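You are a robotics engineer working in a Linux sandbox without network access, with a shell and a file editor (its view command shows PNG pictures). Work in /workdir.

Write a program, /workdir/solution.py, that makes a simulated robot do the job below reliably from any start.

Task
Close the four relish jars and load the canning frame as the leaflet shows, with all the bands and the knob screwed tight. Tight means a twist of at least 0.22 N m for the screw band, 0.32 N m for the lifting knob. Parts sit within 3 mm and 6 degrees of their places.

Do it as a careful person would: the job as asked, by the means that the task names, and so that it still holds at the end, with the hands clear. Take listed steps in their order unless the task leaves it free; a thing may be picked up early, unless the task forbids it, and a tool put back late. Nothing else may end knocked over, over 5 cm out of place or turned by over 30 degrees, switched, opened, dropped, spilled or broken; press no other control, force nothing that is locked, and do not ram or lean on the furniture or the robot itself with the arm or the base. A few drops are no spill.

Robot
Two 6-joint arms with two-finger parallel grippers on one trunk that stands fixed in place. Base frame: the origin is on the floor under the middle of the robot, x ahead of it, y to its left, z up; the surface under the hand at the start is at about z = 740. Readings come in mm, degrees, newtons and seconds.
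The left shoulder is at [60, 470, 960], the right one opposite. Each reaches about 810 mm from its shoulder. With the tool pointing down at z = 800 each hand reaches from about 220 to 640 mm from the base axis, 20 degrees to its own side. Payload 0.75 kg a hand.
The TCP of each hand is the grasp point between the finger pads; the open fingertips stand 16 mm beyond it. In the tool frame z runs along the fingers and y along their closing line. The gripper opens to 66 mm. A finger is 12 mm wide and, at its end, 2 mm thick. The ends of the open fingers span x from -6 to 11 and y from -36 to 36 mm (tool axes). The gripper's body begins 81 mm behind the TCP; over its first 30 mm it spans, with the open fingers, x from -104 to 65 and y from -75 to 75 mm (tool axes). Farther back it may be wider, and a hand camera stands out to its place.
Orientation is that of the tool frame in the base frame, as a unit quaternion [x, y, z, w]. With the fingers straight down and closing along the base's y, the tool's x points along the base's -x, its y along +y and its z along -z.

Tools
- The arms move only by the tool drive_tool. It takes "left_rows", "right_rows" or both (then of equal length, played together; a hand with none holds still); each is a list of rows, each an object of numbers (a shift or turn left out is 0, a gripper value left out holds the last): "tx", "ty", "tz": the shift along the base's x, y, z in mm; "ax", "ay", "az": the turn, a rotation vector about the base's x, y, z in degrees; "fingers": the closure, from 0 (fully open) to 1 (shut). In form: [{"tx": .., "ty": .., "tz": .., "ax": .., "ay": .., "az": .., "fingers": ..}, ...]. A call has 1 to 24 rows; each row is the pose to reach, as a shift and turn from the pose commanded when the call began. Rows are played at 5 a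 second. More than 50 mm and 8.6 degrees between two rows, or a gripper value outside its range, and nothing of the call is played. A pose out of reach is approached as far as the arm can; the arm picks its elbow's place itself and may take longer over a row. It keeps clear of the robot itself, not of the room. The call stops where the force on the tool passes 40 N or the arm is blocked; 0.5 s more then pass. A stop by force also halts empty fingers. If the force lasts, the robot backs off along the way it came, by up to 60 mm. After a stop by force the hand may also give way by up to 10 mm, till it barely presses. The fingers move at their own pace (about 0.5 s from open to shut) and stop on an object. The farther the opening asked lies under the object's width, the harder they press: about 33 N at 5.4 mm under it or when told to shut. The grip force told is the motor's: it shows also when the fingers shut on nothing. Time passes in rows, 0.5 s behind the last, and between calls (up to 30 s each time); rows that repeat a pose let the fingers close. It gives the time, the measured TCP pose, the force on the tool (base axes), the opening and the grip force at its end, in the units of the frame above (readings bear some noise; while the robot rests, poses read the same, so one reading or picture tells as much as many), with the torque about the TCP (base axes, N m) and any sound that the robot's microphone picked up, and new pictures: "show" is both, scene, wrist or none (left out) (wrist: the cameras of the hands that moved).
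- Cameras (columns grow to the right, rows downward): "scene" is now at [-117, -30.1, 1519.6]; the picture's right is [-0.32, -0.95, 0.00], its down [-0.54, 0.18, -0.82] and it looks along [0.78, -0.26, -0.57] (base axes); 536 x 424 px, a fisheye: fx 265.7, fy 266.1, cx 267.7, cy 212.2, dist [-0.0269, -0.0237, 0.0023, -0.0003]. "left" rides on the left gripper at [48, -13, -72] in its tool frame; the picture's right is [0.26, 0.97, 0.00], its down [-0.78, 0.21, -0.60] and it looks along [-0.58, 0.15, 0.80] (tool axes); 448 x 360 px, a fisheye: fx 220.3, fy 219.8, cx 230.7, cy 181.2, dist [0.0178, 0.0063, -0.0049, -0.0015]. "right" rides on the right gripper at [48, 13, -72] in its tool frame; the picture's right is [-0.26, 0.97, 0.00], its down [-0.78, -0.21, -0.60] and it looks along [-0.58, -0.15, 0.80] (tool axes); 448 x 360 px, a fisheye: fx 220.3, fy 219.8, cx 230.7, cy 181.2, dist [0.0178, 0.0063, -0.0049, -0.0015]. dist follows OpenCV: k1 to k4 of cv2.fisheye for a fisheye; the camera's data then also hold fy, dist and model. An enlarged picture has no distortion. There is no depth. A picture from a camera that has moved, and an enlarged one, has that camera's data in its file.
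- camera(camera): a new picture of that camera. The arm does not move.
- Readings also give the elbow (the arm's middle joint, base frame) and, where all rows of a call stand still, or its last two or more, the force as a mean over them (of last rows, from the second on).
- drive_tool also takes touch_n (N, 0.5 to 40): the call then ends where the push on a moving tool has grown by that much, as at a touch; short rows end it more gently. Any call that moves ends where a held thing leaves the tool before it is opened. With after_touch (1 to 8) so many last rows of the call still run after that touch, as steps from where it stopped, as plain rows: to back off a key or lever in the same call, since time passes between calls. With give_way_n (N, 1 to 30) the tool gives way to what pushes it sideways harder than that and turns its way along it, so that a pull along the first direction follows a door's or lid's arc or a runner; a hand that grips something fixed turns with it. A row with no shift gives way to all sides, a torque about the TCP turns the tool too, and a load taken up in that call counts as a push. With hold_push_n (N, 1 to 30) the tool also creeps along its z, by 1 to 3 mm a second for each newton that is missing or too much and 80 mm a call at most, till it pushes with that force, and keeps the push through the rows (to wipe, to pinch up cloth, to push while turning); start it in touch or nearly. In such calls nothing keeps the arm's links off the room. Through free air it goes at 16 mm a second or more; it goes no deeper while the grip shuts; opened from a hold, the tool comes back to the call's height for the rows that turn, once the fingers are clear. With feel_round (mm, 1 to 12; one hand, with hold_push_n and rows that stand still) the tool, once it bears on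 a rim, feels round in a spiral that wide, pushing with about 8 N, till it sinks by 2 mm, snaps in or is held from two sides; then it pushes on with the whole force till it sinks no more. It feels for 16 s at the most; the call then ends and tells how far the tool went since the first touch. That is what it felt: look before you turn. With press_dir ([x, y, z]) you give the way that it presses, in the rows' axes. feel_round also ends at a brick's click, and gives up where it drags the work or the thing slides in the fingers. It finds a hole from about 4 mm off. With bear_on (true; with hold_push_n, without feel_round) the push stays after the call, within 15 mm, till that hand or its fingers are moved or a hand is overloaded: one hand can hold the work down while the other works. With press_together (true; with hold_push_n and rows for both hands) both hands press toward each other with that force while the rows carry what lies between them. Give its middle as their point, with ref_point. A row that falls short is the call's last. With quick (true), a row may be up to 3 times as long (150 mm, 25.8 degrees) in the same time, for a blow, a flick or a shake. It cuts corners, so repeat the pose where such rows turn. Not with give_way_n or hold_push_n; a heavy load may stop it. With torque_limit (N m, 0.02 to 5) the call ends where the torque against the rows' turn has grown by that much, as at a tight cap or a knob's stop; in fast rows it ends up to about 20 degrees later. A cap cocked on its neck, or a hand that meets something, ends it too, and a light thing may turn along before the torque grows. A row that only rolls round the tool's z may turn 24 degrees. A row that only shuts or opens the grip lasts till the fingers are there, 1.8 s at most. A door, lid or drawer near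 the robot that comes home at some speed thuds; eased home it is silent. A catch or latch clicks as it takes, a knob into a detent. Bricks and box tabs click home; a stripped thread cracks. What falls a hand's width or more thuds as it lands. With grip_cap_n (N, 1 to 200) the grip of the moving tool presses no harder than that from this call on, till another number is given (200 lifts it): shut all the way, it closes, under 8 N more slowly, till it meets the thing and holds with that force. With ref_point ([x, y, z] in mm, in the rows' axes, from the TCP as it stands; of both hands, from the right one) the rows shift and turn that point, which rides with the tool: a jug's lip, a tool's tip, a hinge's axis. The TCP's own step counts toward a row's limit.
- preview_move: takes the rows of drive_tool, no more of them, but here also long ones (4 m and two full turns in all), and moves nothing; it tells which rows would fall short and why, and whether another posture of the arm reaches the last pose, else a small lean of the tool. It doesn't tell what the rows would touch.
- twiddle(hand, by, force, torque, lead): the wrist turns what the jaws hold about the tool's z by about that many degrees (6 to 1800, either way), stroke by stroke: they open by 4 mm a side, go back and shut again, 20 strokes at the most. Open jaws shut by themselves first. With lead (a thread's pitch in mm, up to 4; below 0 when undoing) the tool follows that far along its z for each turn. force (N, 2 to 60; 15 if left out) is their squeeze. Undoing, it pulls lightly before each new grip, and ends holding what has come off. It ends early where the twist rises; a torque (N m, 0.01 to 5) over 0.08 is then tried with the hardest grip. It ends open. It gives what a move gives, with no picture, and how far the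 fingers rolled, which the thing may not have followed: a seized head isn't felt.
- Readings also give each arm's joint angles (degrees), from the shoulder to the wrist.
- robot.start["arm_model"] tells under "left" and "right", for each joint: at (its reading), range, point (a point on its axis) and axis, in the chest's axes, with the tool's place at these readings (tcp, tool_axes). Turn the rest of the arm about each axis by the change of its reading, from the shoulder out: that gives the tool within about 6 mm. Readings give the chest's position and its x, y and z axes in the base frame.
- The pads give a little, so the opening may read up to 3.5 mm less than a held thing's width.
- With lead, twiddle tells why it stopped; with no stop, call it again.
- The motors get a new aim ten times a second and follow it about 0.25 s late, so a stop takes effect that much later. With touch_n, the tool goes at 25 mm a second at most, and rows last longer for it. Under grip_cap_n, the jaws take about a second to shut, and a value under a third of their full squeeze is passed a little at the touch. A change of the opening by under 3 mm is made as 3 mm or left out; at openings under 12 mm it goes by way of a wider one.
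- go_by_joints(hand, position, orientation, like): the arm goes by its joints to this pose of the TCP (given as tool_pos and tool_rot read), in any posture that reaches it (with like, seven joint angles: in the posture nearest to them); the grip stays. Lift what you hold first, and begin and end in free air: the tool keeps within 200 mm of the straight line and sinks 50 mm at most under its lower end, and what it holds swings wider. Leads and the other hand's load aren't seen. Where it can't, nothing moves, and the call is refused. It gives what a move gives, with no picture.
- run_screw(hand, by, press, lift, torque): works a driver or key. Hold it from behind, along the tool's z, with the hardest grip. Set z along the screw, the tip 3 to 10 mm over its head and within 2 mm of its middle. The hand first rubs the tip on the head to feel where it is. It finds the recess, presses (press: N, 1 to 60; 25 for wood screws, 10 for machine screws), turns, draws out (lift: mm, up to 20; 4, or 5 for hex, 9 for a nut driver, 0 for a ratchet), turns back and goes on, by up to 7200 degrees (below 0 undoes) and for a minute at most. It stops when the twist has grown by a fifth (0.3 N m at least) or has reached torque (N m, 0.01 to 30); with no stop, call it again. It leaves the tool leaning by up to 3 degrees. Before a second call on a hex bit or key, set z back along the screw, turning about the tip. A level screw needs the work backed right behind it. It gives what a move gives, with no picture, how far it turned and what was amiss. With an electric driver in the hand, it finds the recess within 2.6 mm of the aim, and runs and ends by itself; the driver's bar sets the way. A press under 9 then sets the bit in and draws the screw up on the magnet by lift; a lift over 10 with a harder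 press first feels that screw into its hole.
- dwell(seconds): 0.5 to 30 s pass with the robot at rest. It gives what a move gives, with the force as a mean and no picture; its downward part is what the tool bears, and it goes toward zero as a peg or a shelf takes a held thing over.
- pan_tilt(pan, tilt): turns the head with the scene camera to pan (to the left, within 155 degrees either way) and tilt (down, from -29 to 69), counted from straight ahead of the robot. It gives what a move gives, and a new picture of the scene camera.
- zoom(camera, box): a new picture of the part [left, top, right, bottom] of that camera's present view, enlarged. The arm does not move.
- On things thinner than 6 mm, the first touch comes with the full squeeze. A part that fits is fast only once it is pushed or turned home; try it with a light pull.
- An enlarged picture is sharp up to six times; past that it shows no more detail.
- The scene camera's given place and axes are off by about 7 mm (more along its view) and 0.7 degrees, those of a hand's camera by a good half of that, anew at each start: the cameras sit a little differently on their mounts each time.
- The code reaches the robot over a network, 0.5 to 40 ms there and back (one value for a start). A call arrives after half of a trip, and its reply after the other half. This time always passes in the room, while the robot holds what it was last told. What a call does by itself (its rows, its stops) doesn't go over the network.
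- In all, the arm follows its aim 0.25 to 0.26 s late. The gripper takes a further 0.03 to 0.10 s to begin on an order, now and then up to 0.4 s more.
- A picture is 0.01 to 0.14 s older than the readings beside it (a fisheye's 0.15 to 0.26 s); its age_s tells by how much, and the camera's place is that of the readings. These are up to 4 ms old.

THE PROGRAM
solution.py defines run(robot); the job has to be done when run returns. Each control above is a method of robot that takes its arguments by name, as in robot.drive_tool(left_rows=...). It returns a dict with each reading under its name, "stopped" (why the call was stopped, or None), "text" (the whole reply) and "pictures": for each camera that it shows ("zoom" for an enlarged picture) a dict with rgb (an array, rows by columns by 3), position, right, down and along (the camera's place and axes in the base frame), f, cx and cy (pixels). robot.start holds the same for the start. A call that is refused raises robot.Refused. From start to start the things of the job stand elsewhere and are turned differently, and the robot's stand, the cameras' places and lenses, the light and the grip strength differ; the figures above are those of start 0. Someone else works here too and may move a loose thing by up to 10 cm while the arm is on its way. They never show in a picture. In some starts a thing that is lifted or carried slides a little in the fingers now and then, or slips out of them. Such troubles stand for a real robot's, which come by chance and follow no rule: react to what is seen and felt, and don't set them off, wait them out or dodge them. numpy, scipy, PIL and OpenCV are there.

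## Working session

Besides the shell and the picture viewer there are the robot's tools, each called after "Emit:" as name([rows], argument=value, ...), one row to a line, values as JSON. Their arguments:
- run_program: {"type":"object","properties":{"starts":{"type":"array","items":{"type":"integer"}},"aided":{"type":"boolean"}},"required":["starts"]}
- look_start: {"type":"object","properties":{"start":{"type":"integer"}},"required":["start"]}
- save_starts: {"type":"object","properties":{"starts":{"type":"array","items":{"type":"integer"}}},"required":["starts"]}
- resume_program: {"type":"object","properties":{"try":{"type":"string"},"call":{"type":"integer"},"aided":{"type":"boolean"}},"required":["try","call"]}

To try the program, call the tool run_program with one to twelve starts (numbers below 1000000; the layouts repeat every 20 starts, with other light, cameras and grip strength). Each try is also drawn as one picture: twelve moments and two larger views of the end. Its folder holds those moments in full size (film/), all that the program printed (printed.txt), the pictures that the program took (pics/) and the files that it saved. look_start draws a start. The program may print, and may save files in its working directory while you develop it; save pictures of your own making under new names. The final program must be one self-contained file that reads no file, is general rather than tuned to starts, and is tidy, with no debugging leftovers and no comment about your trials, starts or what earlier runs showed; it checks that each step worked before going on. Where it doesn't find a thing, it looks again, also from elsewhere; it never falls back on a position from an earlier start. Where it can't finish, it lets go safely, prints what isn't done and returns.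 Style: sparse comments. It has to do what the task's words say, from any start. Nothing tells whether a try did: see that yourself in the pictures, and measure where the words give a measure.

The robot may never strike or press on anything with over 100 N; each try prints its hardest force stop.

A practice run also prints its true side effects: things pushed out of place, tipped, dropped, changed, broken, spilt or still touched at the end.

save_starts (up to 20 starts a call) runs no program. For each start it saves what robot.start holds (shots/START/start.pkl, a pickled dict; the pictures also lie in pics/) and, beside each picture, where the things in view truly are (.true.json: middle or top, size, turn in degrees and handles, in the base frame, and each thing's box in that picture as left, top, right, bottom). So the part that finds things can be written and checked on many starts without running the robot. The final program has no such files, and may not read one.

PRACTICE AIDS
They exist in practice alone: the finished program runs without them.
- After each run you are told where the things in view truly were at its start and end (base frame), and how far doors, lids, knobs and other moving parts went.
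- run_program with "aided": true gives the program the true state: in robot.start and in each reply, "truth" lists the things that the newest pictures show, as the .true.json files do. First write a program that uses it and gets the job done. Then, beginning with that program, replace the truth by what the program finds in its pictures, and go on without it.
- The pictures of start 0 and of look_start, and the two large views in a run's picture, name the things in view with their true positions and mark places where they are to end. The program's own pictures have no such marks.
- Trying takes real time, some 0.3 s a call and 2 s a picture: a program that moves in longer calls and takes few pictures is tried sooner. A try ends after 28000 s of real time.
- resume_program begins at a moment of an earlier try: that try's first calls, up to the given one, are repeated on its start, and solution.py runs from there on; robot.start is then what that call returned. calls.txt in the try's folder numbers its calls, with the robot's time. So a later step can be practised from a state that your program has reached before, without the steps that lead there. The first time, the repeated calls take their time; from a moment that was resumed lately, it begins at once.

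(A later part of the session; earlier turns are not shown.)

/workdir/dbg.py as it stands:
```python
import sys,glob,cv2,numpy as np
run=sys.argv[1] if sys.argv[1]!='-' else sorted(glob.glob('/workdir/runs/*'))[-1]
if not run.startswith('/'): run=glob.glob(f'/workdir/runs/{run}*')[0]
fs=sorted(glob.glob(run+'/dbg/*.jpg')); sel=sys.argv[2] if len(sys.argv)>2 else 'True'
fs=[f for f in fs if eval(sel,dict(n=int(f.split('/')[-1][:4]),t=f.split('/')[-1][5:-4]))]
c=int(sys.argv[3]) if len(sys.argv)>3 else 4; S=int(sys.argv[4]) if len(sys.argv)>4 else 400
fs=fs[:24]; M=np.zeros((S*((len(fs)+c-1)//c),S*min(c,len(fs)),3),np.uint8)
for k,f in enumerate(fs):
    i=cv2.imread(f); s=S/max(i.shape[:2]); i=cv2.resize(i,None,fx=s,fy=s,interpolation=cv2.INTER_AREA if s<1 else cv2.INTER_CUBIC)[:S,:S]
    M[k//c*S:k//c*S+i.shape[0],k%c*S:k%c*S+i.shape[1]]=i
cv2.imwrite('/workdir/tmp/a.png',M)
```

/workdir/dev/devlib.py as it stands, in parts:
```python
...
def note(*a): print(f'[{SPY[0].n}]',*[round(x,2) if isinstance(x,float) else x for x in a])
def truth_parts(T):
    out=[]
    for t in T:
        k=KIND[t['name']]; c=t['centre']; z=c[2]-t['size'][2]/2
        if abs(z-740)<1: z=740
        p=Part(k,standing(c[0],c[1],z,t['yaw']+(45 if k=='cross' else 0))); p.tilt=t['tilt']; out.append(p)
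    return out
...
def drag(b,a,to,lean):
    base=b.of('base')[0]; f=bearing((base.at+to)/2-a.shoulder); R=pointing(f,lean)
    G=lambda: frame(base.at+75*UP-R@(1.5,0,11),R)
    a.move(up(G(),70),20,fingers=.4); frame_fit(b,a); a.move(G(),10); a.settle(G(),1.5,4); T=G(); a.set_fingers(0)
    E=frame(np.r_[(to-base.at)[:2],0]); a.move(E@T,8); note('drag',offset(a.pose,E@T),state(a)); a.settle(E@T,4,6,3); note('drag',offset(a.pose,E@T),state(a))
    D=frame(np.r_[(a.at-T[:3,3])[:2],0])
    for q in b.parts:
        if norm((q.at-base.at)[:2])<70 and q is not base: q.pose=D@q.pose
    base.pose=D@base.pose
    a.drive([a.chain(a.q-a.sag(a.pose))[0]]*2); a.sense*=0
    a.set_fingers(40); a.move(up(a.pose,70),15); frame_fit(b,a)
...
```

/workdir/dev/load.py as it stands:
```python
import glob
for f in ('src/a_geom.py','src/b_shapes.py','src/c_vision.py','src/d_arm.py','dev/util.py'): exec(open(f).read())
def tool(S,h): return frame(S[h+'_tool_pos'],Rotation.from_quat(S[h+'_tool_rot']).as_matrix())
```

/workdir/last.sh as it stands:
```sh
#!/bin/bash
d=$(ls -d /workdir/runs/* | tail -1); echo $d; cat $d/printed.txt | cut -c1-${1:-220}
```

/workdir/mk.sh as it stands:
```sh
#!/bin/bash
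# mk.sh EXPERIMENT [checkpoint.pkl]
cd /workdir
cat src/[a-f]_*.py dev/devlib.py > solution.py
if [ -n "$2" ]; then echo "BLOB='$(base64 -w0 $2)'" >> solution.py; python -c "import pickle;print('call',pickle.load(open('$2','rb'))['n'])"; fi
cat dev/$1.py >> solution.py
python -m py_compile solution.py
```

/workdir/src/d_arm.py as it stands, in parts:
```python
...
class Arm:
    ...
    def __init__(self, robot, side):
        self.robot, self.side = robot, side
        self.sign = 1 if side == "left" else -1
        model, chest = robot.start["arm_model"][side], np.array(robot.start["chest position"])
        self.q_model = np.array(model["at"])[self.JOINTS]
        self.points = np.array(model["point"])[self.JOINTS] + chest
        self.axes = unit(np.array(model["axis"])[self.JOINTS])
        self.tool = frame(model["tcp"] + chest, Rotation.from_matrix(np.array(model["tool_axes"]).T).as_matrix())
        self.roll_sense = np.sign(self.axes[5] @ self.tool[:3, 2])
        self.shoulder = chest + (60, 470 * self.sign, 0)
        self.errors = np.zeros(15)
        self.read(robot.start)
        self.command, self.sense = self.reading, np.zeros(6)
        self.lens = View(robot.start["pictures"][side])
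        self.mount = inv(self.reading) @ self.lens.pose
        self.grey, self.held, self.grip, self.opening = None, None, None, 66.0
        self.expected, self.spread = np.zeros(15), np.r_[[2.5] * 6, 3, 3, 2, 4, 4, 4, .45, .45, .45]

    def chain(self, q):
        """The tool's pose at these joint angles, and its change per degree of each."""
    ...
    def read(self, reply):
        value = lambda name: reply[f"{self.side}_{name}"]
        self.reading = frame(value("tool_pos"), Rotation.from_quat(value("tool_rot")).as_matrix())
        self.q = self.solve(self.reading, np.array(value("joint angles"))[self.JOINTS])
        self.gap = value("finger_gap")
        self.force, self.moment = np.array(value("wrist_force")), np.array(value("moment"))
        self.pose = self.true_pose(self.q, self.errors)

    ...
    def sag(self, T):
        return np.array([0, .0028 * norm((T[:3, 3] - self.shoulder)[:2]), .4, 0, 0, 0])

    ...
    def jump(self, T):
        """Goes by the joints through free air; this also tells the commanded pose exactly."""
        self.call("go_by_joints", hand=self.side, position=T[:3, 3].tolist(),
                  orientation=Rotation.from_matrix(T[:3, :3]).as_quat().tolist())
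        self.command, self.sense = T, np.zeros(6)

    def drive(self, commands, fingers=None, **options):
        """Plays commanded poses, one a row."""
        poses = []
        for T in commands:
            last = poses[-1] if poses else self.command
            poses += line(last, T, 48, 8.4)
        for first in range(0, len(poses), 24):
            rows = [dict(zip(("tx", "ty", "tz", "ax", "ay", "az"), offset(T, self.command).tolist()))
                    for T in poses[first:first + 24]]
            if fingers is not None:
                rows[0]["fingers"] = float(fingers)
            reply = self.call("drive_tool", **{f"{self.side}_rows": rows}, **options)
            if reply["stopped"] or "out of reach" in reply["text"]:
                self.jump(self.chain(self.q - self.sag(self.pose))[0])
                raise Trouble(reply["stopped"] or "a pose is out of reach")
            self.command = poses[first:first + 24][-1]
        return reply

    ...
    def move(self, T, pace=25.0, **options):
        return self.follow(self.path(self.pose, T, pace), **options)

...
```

Emit:
resume_program(try="017_start2", call=83, aided=true)

```text
start 2: the program crashed; ended at 117 s after 6 calls; force stops 0; side effects: rack base is still touched; picture: runs/019_start2/film.png
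truly, at the start (base frame, mm): canning frame base middle [556.0, -20.0, 799.0], turned -95.0 degrees; jar spacer plate middle [578.0, 177.0, 765.0], turned -83.0 degrees; corn relish jar middle [726.0, 340.0, 778.0], turned 140.0 degrees; sealing ring middle [430.0, 224.0, 742.0], turned -100.0 degrees; jar lid middle [406.0, -493.0, 746.0], turned -99.0 degrees; corn relish jar middle [494.0, 443.0, 778.0], turned 149.0 degrees; sealing ring middle [425.0, 87.0, 750.0], turned -90.0 degrees; jar lid middle [526.0, -505.0, 746.0], turned 17.0 degrees; corn relish jar middle [603.0, 322.0, 778.0], turned -8.0 degrees; sealing ring middle [425.0, 9.0, 750.0], turned -90.0 degrees; jar lid middle [439.0, -377.0, 746.0], turned 67.0 degrees; corn relish jar middle [417.0, 334.0, 778.0], turned -170.0 degrees; sealing ring middle [423.0, -65.0, 750.0], turned -84.0 degrees; jar lid middle [490.0, -254.0, 746.0], turned 4.0 degrees; hold-down cross middle [630.0, -230.0, 749.0], turned -90.0 degrees; screw band middle [403.0, -171.0, 749.0], turned -19.0 degrees
truly, at the end (base frame, mm): canning frame base middle [555.0, -19.0, 799.0], turned -95.0 degrees; jar spacer plate middle [554.0, -18.0, 771.0], turned -95.0 degrees; corn relish jar middle [726.0, 340.0, 778.0], turned 140.0 degrees; jar lid middle [406.0, -493.0, 746.0], turned -99.0 degrees; jar lid middle [526.0, -505.0, 746.0], turned 17.0 degrees; corn relish jar middle [603.0, 322.0, 778.0], turned -8.0 degrees; jar lid middle [439.0, -377.0, 746.0], turned 67.0 degrees; corn relish jar middle [417.0, 334.0, 778.0], turned -170.0 degrees; jar lid middle [490.0, -254.0, 746.0], turned 4.0 degrees; hold-down cross middle [630.0, -230.0, 749.0], turned -90.0 degrees; screw band middle [403.0, -171.0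, 749.0], turned -19.0 degrees; screw band middle [583.0, -341.0, 749.0], turned -93.0 degrees; screw band middle [682.0, -349.0, 749.0], turned -107.0 degrees; screw band middle [681.0, -440.0, 749.0], turned -159.0 degrees; lifting knob middle [507.0, -189.0, 752.0], turned -8.0 degrees; canning leaflet middle [754.0, -30.0, 891.0], turned -90.0 degrees
[85] frame [-1.69  1.76 -0.5   0.1   0.02  0.17] [-1.04 -0.25 -3.73 -0.05 -0.22 -2.29] [0.94, 0.66]
[88] [-0.41 -0.86  2.74  0.02 -0.05  0.08] at [550.52 -13.43 827.37] F [-5.1  3.2  3.4] M [ 0.06  0.   -0.02] gap 7.6 sag [-3.04  0.1  -7.3 ] 32.5
Traceback (most recent call last):
  File "solution.py", line 985, in run
    note(offset(a.pose,E@T),state(a),robot.last['left_finger_force']); draw(a.picture(apply(a.pose,(0,0,8)),35),[],'grip'); note(tr('base'))
                                                                                                                                 ~~^^^^^^^^
  File "solution.py", line 855, in tr
    def tr(kind): return [(t['centre'],t['yaw'],t['tilt']) for t in SPY[0].truth if KIND[t['name']]==kind]
                                                                                    ~~~~^^^^^^^^^^^
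KeyError: 'canning leaflet'
```

```bash
cd /workdir && ./last.sh 170| head -7; python dbg.py - "t=='grip'" 5 300
```

```text
/workdir/runs/019_start2
[85] frame [-1.69  1.76 -0.5   0.1   0.02  0.17] [-1.04 -0.25 -3.73 -0.05 -0.22 -2.29] [0.94, 0.66]
[88] [-0.41 -0.86  2.74  0.02 -0.05  0.08] at [550.52 -13.43 827.37] F [-5.1  3.2  3.4] M [ 0.06  0.   -0.02] gap 7.6 sag [-3.04  0.1  -7.3 ] 32.5
Traceback (most recent call last):
```

View /workdir/tmp/a.png

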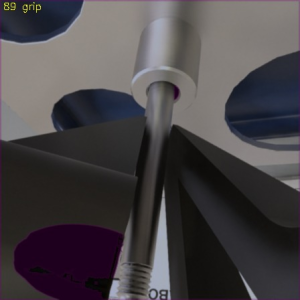

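```bash
cd /workdir && sed -i "s/if KIND\[t\['name'\]\]==kind/if KIND.get(t['name'])==kind/; s/        k=KIND\[t\['name'\]\]; c=/        if t['name'] not in KIND: continue\n        k=KIND[t['name']]; c=/" dev/devlib.py && ./mk.sh e11 runs/017_start2/ck_plate.pkl
```

```text
call 83
```

Emit:
resume_program(try="017_start2", call=83, aided=true)

```text
start 2: the program ran to its end; ended at 131 s after 22 calls; force stops 0; side effects: rack base is still touched; picture: runs/020_start2/film.png
truly, at the start (base frame, mm): canning frame base middle [556.0, -20.0, 799.0], turned -95.0 degrees; jar spacer plate middle [578.0, 177.0, 765.0], turned -83.0 degrees; corn relish jar middle [726.0, 340.0, 778.0], turned 140.0 degrees; sealing ring middle [430.0, 224.0, 742.0], turned -100.0 degrees; jar lid middle [406.0, -493.0, 746.0], turned -99.0 degrees; corn relish jar middle [494.0, 443.0, 778.0], turned 149.0 degrees; sealing ring middle [425.0, 87.0, 750.0], turned -90.0 degrees; jar lid middle [526.0, -505.0, 746.0], turned 17.0 degrees; corn relish jar middle [603.0, 322.0, 778.0], turned -8.0 degrees; sealing ring middle [425.0, 9.0, 750.0], turned -90.0 degrees; jar lid middle [439.0, -377.0, 746.0], turned 67.0 degrees; corn relish jar middle [417.0, 334.0, 778.0], turned -170.0 degrees; sealing ring middle [423.0, -65.0, 750.0], turned -84.0 degrees; jar lid middle [490.0, -254.0, 746.0], turned 4.0 degrees; hold-down cross middle [630.0, -230.0, 749.0], turned -90.0 degrees; screw band middle [403.0, -171.0, 749.0], turned -19.0 degrees
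truly, at the end (base frame, mm): canning frame base middle [546.0, 170.0, 799.0], turned -97.0 degrees; jar spacer plate middle [546.0, 169.0, 771.0], turned -96.0 degrees; corn relish jar middle [726.0, 340.0, 778.0], turned 140.0 degrees; jar lid middle [406.0, -493.0, 746.0], turned -99.0 degrees; corn relish jar middle [494.0, 443.0, 778.0], turned 149.0 degrees; jar lid middle [526.0, -505.0, 746.0], turned 17.0 degrees; corn relish jar middle [603.0, 322.0, 778.0], turned -8.0 degrees; jar lid middle [439.0, -377.0, 746.0], turned 67.0 degrees; corn relish jar middle [417.0, 334.0, 778.0], turned -170.0 degrees; jar lid middle [490.0, -254.0, 746.0], turned 4.0 degrees; hold-down cross middle [630.0, -230.0, 749.0], turned -90.0 degrees; screw band middle [403.0, -171.0, 749.0], turned -19.0 degrees; screw band middle [583.0, -341.0, 749.0], turned -93.0 degrees; screw band middle [682.0, -349.0, 749.0], turned -107.0 degrees; screw band middle [681.0, -440.0, 749.0], turned -159.0 degrees; lifting knob middle [507.0, -189.0, 752.0], turned -8.0 degrees
[85] frame [-2.05  1.97 -0.5   0.1   0.06  0.33] [-0.79 -0.37 -3.71 -0.05 -0.22 -1.61] [0.94, 0.78]
[88] [-0.65 -0.89  2.35  0.08  0.05 -0.04] at [549.93 -13.24 826.98] F [-4.   3.3  3.2] M [0.07 0.   0.05] gap 7.6 sag [-3.27  0.09 -7.68] 33.1
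[89] [([554.0, -19.0, 799.0], -95.0, 0)]
[90] [-5.95 -8.43  1.84 -0.23  0.1  -0.89] at [543.86   3.61 826.46] F [  5.2 -10.2  -1.1] M [ 0.17  0.05 -0.02] gap 7.6 sag [-11.87  -4.31 -34.58] 33.0
[91] [([549.0, -3.0, 799.0], -96.0, 0)]
[92] [ -6.71 -10.9    1.68  -0.52  -0.27  -0.98] at [542.33  25.54 826.3 ] F [ 4.2 -8.9 -0.9] M [ 0.11  0.1  -0.03] gap 7.6 sag [-12.77  -7.01 -33.28] 32.7
[93] [([547.0, 19.0, 799.0], -96.0, 0)]
[94] [-6.   -8.72  1.03 -0.23  0.1  -0.96] at [542.27  52.12 825.65] F [ 3.8 -8.4 -1.4] M [ 0.11  0.03 -0.01] gap 7.6 sag [-12.13  -5.02 -32.54] 32.9
[95] [([547.0, 46.0, 799.0], -97.0, 0)]
[96] [-3.89 -8.06  0.75 -0.12 -0.23 -0.7 ] at [543.61  77.18 825.38] F [ 3.9 -7.2 -1.8] M [ 0.09  0.14 -0.04] gap 7.6 sag [-10.13  -4.63 -31.48] 32.7
[97] [([549.0, 71.0, 799.0], -96.0, 0)]
[98] [-4.4  -8.05  0.42 -0.26 -0.01 -0.74] at [542.33 101.58 825.04] F [ 3.  -6.2 -2. ] M [ 0.01  0.01 -0.01] gap 7.6 sag [-10.75  -4.86 -30.58] 32.9
[99] [([547.0, 95.0, 799.0], -97.0, 0)]
[100] [-5.84 -6.92  0.36 -0.12 -0.01 -0.67] at [540.13 127.11 824.98] F [ 2.6 -6.2 -2.2] M [ 0.    0.04 -0.02] gap 7.6 sag [-12.29  -4.01 -29.44] 33.2
[101] [([546.0, 120.0, 799.0], -97.0, 0)]
[102] [-2.91 -6.5   0.35 -0.14  0.16 -0.81] at [542.28 151.92 824.97] F [ 3.7 -6.9 -3.1] M [ 0.1   0.12 -0.03] gap 7.6 sag [ -9.45  -3.87 -28.36] 33.0
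[103] [([548.0, 145.0, 799.0], -97.0, 0)]
[104] [-3.47 -6.44  0.2  -0.06 -0.01 -0.7 ] at [540.95 176.38 824.82] F [ 3.2 -4.8 -3. ] M [ 0.04  0.12 -0.02] gap 7.6 sag [-10.11  -4.16 -27.45] 32.9
[105] [([546.0, 170.0, 799.0], -97.0, 0)]
```

```bash
cd /workdir && ./last.sh 170| head -7; python dbg.py - "t=='grip'" 5 300
```

```text
/workdir/runs/020_start2
[85] frame [-2.05  1.97 -0.5   0.1   0.06  0.33] [-0.79 -0.37 -3.71 -0.05 -0.22 -1.61] [0.94, 0.78]
[88] [-0.65 -0.89  2.35  0.08  0.05 -0.04] at [549.93 -13.24 826.98] F [-4.   3.3  3.2] M [0.07 0.   0.05] gap 7.6 sag [-3.27  0.09 -7.68] 33.1
[89] [([554.0, -19.0, 799.0], -95.0, 0)]
[90] [-5.95 -8.43  1.84 -0.23  0.1  -0.89] at [543.86   3.61 826.46] F [  5.2 -10.2  -1.1] M [ 0.17  0.05 -0.02] gap 7.6 sag [-11.87  -4.31 -34.58] 33.0
[91] [([549.0, -3.0, 799.0], -96.0, 0)]
[92] [ -6.71 -10.9    1.68  -0.52  -0.27  -0.98] at [542.33  25.54 826.3 ] F [ 4.2 -8.9 -0.9] M [ 0.11  0.1  -0.03] gap 7.6 sag [-12.77  -7.01 -33.28] 32.7
```

View /workdir/tmp/a.png

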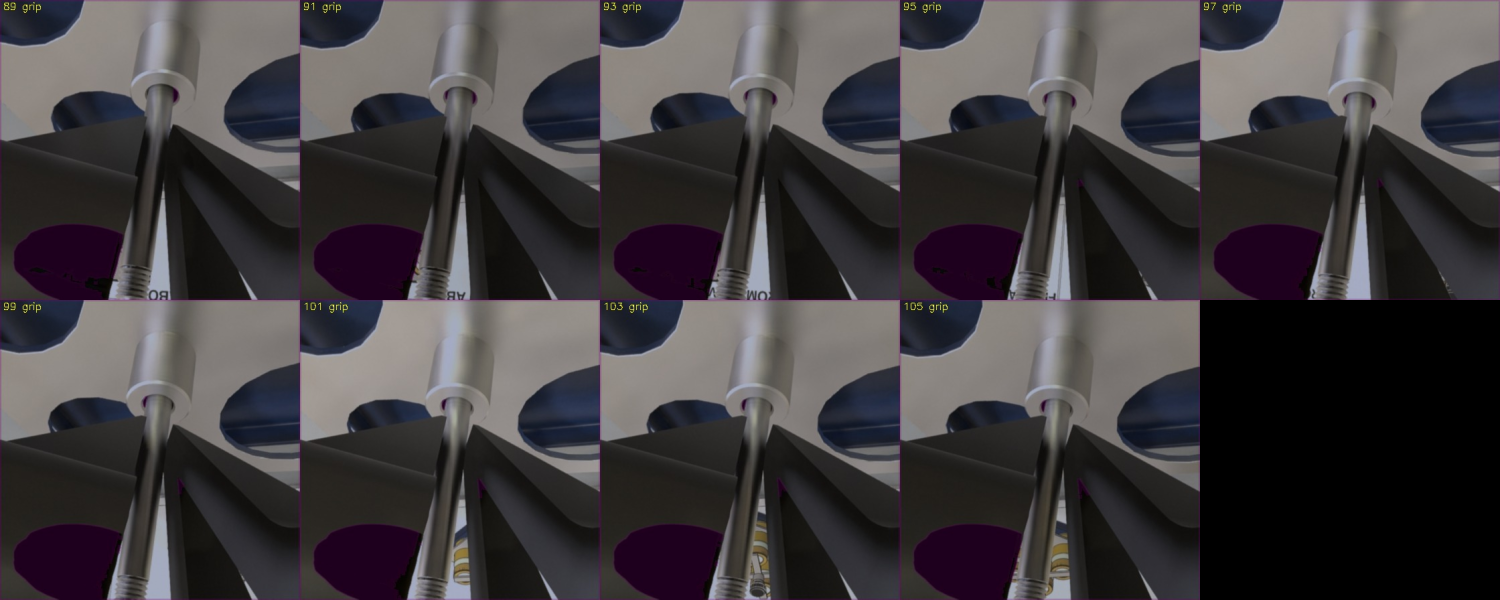

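```bash
cd /workdir && python - <<'E'
s=open('src/d_arm.py').read()
s=s.replace('''                self.jump(self.chain(self.q - self.sag(self.pose))[0])
''','''                self.command, self.sense = self.reading, np.zeros(6)
''')
open('src/d_arm.py','w').write(s)
s=open('dev/devlib.py').read()
s=s.replace("a.move(E@T,8); note('drag'","a.move(E@T,4); note('drag'")
open('dev/devlib.py','w').write(s)
E
./mk.sh e10 runs/017_start2/ck_plate.pkl
```

```text
call 83
```

Emit:
resume_program(try="017_start2", call=83, aided=true)

```text
start 2: the program ran to its end; ended at 264 s after 119 calls; force stops 0; side effects: none; picture: runs/021_start2/film.png
truly, at the start (base frame, mm): canning frame base middle [556.0, -20.0, 799.0], turned -95.0 degrees; jar spacer plate middle [578.0, 177.0, 765.0], turned -83.0 degrees; corn relish jar middle [726.0, 340.0, 778.0], turned 140.0 degrees; sealing ring middle [430.0, 224.0, 742.0], turned -100.0 degrees; jar lid middle [406.0, -493.0, 746.0], turned -99.0 degrees; corn relish jar middle [494.0, 443.0, 778.0], turned 149.0 degrees; sealing ring middle [425.0, 87.0, 750.0], turned -90.0 degrees; jar lid middle [526.0, -505.0, 746.0], turned 17.0 degrees; corn relish jar middle [603.0, 322.0, 778.0], turned -8.0 degrees; sealing ring middle [425.0, 9.0, 750.0], turned -90.0 degrees; jar lid middle [439.0, -377.0, 746.0], turned 67.0 degrees; corn relish jar middle [417.0, 334.0, 778.0], turned -170.0 degrees; sealing ring middle [423.0, -65.0, 750.0], turned -84.0 degrees; jar lid middle [490.0, -254.0, 746.0], turned 4.0 degrees; hold-down cross middle [630.0, -230.0, 749.0], turned -90.0 degrees; screw band middle [403.0, -171.0, 749.0], turned -19.0 degrees
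truly, at the end (base frame, mm): canning frame base middle [550.0, 172.0, 799.0], turned -96.0 degrees; jar spacer plate middle [549.0, 173.0, 771.0], turned -96.0 degrees; corn relish jar middle [586.0, 127.0, 784.0], turned 96.0 degrees; sealing ring middle [430.0, 224.0, 742.0], turned -100.0 degrees; jar lid middle [406.0, -493.0, 746.0], turned -99.0 degrees; corn relish jar middle [504.0, 135.0, 784.0], turned -168.0 degrees; sealing ring middle [425.0, 87.0, 750.0], turned -90.0 degrees; jar lid middle [526.0, -505.0, 746.0], turned 17.0 degrees; corn relish jar middle [596.0, 211.0, 784.0], turned -17.0 degrees; sealing ring middle [425.0, 9.0, 750.0], turned -90.0 degrees; jar lid middle [439.0, -377.0, 746.0], turned 67.0 degrees; corn relish jar middle [514.0, 218.0, 784.0], turned 156.0 degrees; sealing ring middle [423.0, -65.0, 750.0], turned -84.0 degrees; jar lid middle [490.0, -254.0, 746.0], turned 4.0 degrees; hold-down cross middle [630.0, -230.0, 749.0], turned -90.0 degrees; screw band middle [403.0, -171.0, 749.0], turned -19.0 degrees
d [ 0.38  0.68  0.02 -0.04  0.01 -0.  ] sup [0.91] sd [0.14 0.18 0.09 0.18 0.15 3.  ]
[171] held jar moved [-0.22 -0.7   0.04 -0.3  -0.1  -0.02] sup [0.81] sd [0.23 0.17 0.1  0.17 0.23 3.  ]
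[171] held plate moved [-1.13 -3.69 -0.8  -0.05 -0.01 -0.39] sup [0.94] sd [0.17 0.17 0.4  0.25 0.25 0.15]
[173] held jar moved [ 0.54  0.45  0.21  0.15  0.08 -0.02] sup [0.82] sd [0.18 0.19 0.09 0.17 0.19 3.  ]
[173] held plate moved [ 0.79  0.06  0.74  0.1  -0.02 -0.12] sup [0.96] sd [0.16 0.17 0.39 0.25 0.25 0.14]
[174] ins [-0.85 -0.44 17.48  0.14  0.22 -0.13] [-1.   0.5 -1.3]
[175] [-0.25 -0.94  0.16 -0.06  0.12 -0.22] at [505.65 137.96 802.  ] F [-2.   1.4  6.5] M [0.01 0.27 0.02] gap 54.9 sag [-2.4  -0.36 -1.03]
[178] spot jar moved [-0.83  0.09 -0.52  0.24  0.14  0.08] sup 0.87 sd [0.17 0.17 0.11 0.15 0.16 2.99]
[179] [503.67 138.74 745.83] [([504.0, 135.0, 784.0], -168.0, 0)] [([550.0, 172.0, 799.0], -96.0, 0)]
[183] spot jar moved [ 0.66 -0.63 -0.95  0.01  0.45  0.01] sup 0.82 sd [0.09 0.12 0.12 0.11 0.09 2.99]
[185] spot jar moved [ 1.36  0.05  0.86  0.05 -0.16 -0.02] sup 0.77 sd [0.12 0.15 0.09 0.13 0.11 2.  ]
[187] at grasp [ 0.76 -0.36 -0.45  0.05 -0.15  0.18] at [421.17 335.49 795.51] F [ 0.9 -0.5  1.5] M [0.06 0.12 0.01] gap 65.8 sag [-0.21 -0.6  -0.13]
[188] closed at [421.08 335.49 795.31] F [-1.3  0.4  3.9] M [-0.23 -0.09  0.01] gap 54.6 sag [-0.31 -0.6  -0.33]
[189] at [420.68 336.29 818.86] F [-1.  -0.7 -4.9] M [-0.04 -0.08 -0.01] gap 54.6 sag [ -8.9    3.35 -20.19] [ 0.27  0.44 -2.1   0.13  0.08  0.1 ]
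[190] held jar moved [ 0.26  0.65  1.01 -0.02 -0.03  0.04] sup [0.78] sd [0.16 0.25 0.1  0.24 0.15 2.99]
[194] held jar moved [-0.99 -0.53  0.02 -0.41  0.45 -0.02] sup [0.75] sd [0.19 0.23 0.11 0.23 0.17 3.  ]
[194] held plate moved [-0.12 -0.26 -0.13  0.01  0.01  0.08] sup [0.71] sd [0.21 0.23 0.97 0.3  0.3  0.18]
[196] held jar moved [-0.21 -0.42 -0.22 -0.51  0.24 -0.04] sup [0.76] sd [0.16 0.23 0.11 0.24 0.16 2.99]
[196] held plate moved [ 0.97 -0.08 -0.16  0.01  0.01  0.05] sup [0.8] sd [0.21 0.23 0.95 0.3  0.29 0.17]
[197] ins [-1.45  0.34 17.51  0.2   0.55  0.22] [-0.3  0.2 -0.6]
[198] [ 0.47 -0.68  0.87 -0.07 -0.08 -0.24] at [515.95 216.77 801.67] F [-2.6  1.2 11.5] M [-0.1   0.47 -0.06] gap 54.6 sag [-0.73  1.    0.78]
[201] spot jar moved [ 0.62 -0.17  0.47  0.05  0.37  1.29] sup 0.77 sd [0.13 0.13 0.12 0.11 0.11 2.8 ]
[202] [514.85 219.56 746.53] [([514.0, 218.0, 784.0], 156.0, 0)] [([550.0, 172.0, 799.0], -96.0, 0)]
[202] checkpoint jars
```

```bash
cd /workdir && ./last.sh 150| head -52; python dbg.py - True 6 300
```

```text
/workdir/runs/021_start2
[85] frame [-1.69  1.76 -0.5   0.1   0.02  0.17] [-1.04 -0.25 -3.73 -0.05 -0.22 -2.29] [0.94, 0.66]
[90] drag [-2.17 -6.92  2.2  -0.34 -0.3  -0.52] at [542.26 175.91 826.83] F [ 4.1 -5.9 -1.5] M [ 0.02  0.1  -0.03] gap 7.6 sag [ -8.81  -4.66 -25.45]
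[92] drag [-0.17  0.11  1.9  -0.04 -0.26 -0.2 ] at [544.26 182.94 826.53] F [-1.5 -7.2  8.4] M [-0.12 -0.01 -0.04] gap 7.6 sag [ -6.37 -12.83  -1.31]
[96] frame [ 3.05 -1.91  1.24  0.06 -0.06 -1.35] [-0.69  0.31 -7.45 -0.17 -0.    1.29] [0.92, 0.46]
[97] [([549.0, 177.0, 799.0], -97.0, 0)] [([549.0, 177.0, 771.0], -96.0, 0)] [550.88 178.2  740.74]
[97] checkpoint dragged
[101] spot jar moved [ 0.67  1.9   0.59 -0.02  0.14  0.  ] sup 0.88 sd [0.12 0.08 0.08 0.08 0.11 3.  ]
[103] spot jar moved [ 0.49 -0.05  0.83 -0.08 -0.06  0.01] sup 0.89 sd [0.08 0.09 0.07 0.1  0.09 2.  ]
[108] at grasp [-0.09  0.43 -0.71  0.12 -0.12  0.11] at [723.76 343.91 795.63] F [ 5.2 -0.7 -2.4] M [-0.01 -0.1  -0.03] gap 65.5 sag [ -5.42   1.22 -2
[109] closed at [722.97 343.28 795.45] F [ 2.3 -0.9 -0.2] M [-0.01 -0.01 -0.03] gap 54.9 sag [ -6.22   0.62 -27.39]
[110] at [722.43 344.64 812.4 ] F [-0.1  0.1 -4.8] M [-0.02 -0.07 -0.01] gap 54.9 sag [-10.81   1.09 -49.96] [-1.41  1.15 -8.94  0.11  1.08 -0.12]
[111] held jar moved [ 0.46  0.77  0.67  0.22 -0.3  -0.01] sup [0.91] sd [0.12 0.11 0.07 0.16 0.12 3.  ]
[115] held jar moved [-0.3  -0.22 -0.65 -0.22  0.26 -0.01] sup [0.95] sd [0.16 0.23 0.08 0.2  0.16 3.  ]
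[115] held plate moved [-0.05 -0.65 -0.28 -0.01  0.07 -0.37] sup [0.85] sd [0.28 0.23 0.36 0.27 0.27 0.34]
[118] held jar moved [ 0.37 -0.38  0.14 -0.09 -0.05 -0.01] sup [0.96] sd [0.16 0.22 0.08 0.2  0.15 3.  ]
[118] held plate moved [ 0.2   0.19  0.14 -0.04  0.04  0.02] sup [0.83] sd [0.3  0.23 0.37 0.27 0.26 0.34]
[119] ins [-0.7  -0.85 18.81 -0.03  0.25 -0.33] [ 0.8  0.4 -0.6]
[120] [ 1.57 -1.51  7.66 -0.53 -0.72 -0.09] at [584.55 134.85 808.28] F [-3.6  2.9  9.5] M [0.32 0.31 0.03] gap 54.9 sag [0.15 0.95 3.54]
[123] spot jar moved [ 0.76 -1.43  0.25  0.1  -0.05 -0.  ] sup 0.81 sd [0.24 0.24 0.1  0.19 0.2  3.  ]
[124] [587.96 130.99 746.86] [([586.0, 130.0, 784.0], 96.0, 0)] [([550.0, 177.0, 799.0], -97.0, 0)]
[128] spot jar moved [ 0.14  0.75  0.01 -0.02  0.16 -0.01] sup 0.83 sd [0.09 0.11 0.11 0.1  0.08 3.  ]
[130] spot jar moved [ 0.65  0.1   0.96  0.    0.15 -0.01] sup 0.83 sd [0.1  0.12 0.08 0.12 0.11 2.  ]
[131] at grasp [ 0.53  0.36 -0.65 -0.05  0.19  0.02] at [603.67 325.56 796.22] F [-1.7 -1.3  0.8] M [0.07 0.1  0.  ] gap 66.1 sag [-1.82 -0.   -5.26]
[132] closed at [603.99 325.67 796.03] F [-3.5  0.5  4. ] M [ 0.14 -0.08 -0.03] gap 54.6 sag [-1.52  0.1  -5.46]
[133] at [601.66 325.79 816.6 ] F [ 0.4  0.8 -4.9] M [-0.06 -0.09 -0.01] gap 54.6 sag [-10.37   4.11 -36.33] [-1.49  0.59 -5.27 -0.01  0.53 -0.27]
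[134] held jar moved [ 0.01  1.05  0.2  -0.1   0.07 -0.  ] sup [0.77] sd [0.18 0.19 0.09 0.19 0.17 3.  ]
[138] held jar moved [-0.66 -0.13 -0.17 -0.07  0.4   0.02] sup [0.82] sd [0.21 0.19 0.09 0.19 0.19 3.  ]
[138] held plate moved [-1.74  1.63 -1.24 -0.16  0.    0.09] sup [0.87] sd [0.2  0.16 0.3  0.22 0.27 0.17]
[143] held jar moved [ 0.65 -0.25 -0.22 -0.05 -0.66 -0.  ] sup [0.83] sd [0.24 0.19 0.09 0.2  0.21 3.  ]
[143] held plate moved [ 0.8  -0.83  1.04  0.    0.03  0.52] sup [0.89] sd [0.2  0.17 0.32 0.26 0.28 0.19]
[144] ins [ 3.89  1.71 26.61 -0.14 -0.78 -0.58] [-8.8  8.6  5.4]
[145] 1.5 [ 3.78  1.6  26.5  -0.   -0.67 -0.55] [ 5.9 -1.1  0.9]
[146] 1.5 [ 3.13  1.74 26.62 -0.53 -1.    0.35] [11.4 -3.2  0.5]
[147] 1.5 [ 3.    1.61 26.61 -0.33 -0.7   0.12] [-3.3  6.4  2.6]
[148] 1.5 [ 3.18  1.49 26.41 -0.13 -0.52 -0.24] [-6.1  5.1  3.2]
[149] 3 [ 3.11  1.69 25.74 -0.47 -0.32 -0.04] [ 4.9 -2.1  3.3]
[150] 3 [ 0.08  3.41 23.42 -0.7  -0.49  0.68] [ 6.7 -2.1 -2.5]
[151] [ 5.54  0.42 21.16 -1.35 -1.68  0.16] at [599.58 215.16 823.11] F [-11.8  10.8  19.8] M [-1.74  1.64 -0.87] gap 54.6 sag [ 0.53  4.03 14.25]
[154] spot jar moved [ 0.    0.12 -0.79  0.11 -0.07 -0.02] sup 0.25 sd [0.3  0.3  0.26 0.27 0.28 3.  ]
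[155] [595.02 215.32 745.62] [([597.0, 211.0, 784.0], -17.0, 0)] [([550.0, 172.0, 799.0], -96.0, 0)]
[159] spot jar moved [ 0.16 -1.14 -0.48 -0.17  0.37 -0.04] sup 0.86 sd [0.08 0.12 0.12 0.11 0.08 2.99]
[161] spot jar moved [ 0.22  0.21  1.08  0.08 -0.02 -0.02] sup 0.87 sd [0.09 0.13 0.08 0.12 0.09 2.  ]
[164] at grasp [ 0.25 -0.98 -0.25  0.08 -0.06  0.  ] at [497.63 444.52 796.44] F [-0.4  1.1 -2.3] M [-0.04  0.04  0.  ] gap 65.5 sag [-10.86   1.42 -2
[165] closed at [498.42 443.32 796.74] F [-1.  -0.2 -1.1] M [ 0.05 -0.1   0.01] gap 54.9 sag [-10.06   0.22 -20.52]
[166] at [496.44 444.85 818.26] F [-0.1  0.1 -5.4] M [ 0.01 -0.14 -0.02] gap 54.9 sag [-10.51  -0.69 -24.99] [-0.94 -0.66 -3.42 -0.08  0.05 -0.18]
[167] held jar moved [ 0.38  0.68  0.02 -0.04  0.01 -0.  ] sup [0.91] sd [0.14 0.18 0.09 0.18 0.15 3.  ]
[171] held jar moved [-0.22 -0.7   0.04 -0.3  -0.1  -0.02] sup [0.81] sd [0.23 0.17 0.1  0.17 0.23 3.  ]
[171] held plate moved [-1.13 -3.69 -0.8  -0.05 -0.01 -0.39] sup [0.94] sd [0.17 0.17 0.4  0.25 0.25 0.15]
[173] held jar moved [ 0.54  0.45  0.21  0.15  0.08 -0.02] sup [0.82] sd [0.18 0.19 0.09 0.17 0.19 3.  ]
[173] held plate moved [ 0.79  0.06  0.74  0.1  -0.02 -0.12] sup [0.96] sd [0.16 0.17 0.39 0.25 0.25 0.14]
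[174] ins [-0.85 -0.44 17.48  0.14  0.22 -0.13] [-1.   0.5 -1.3]
```

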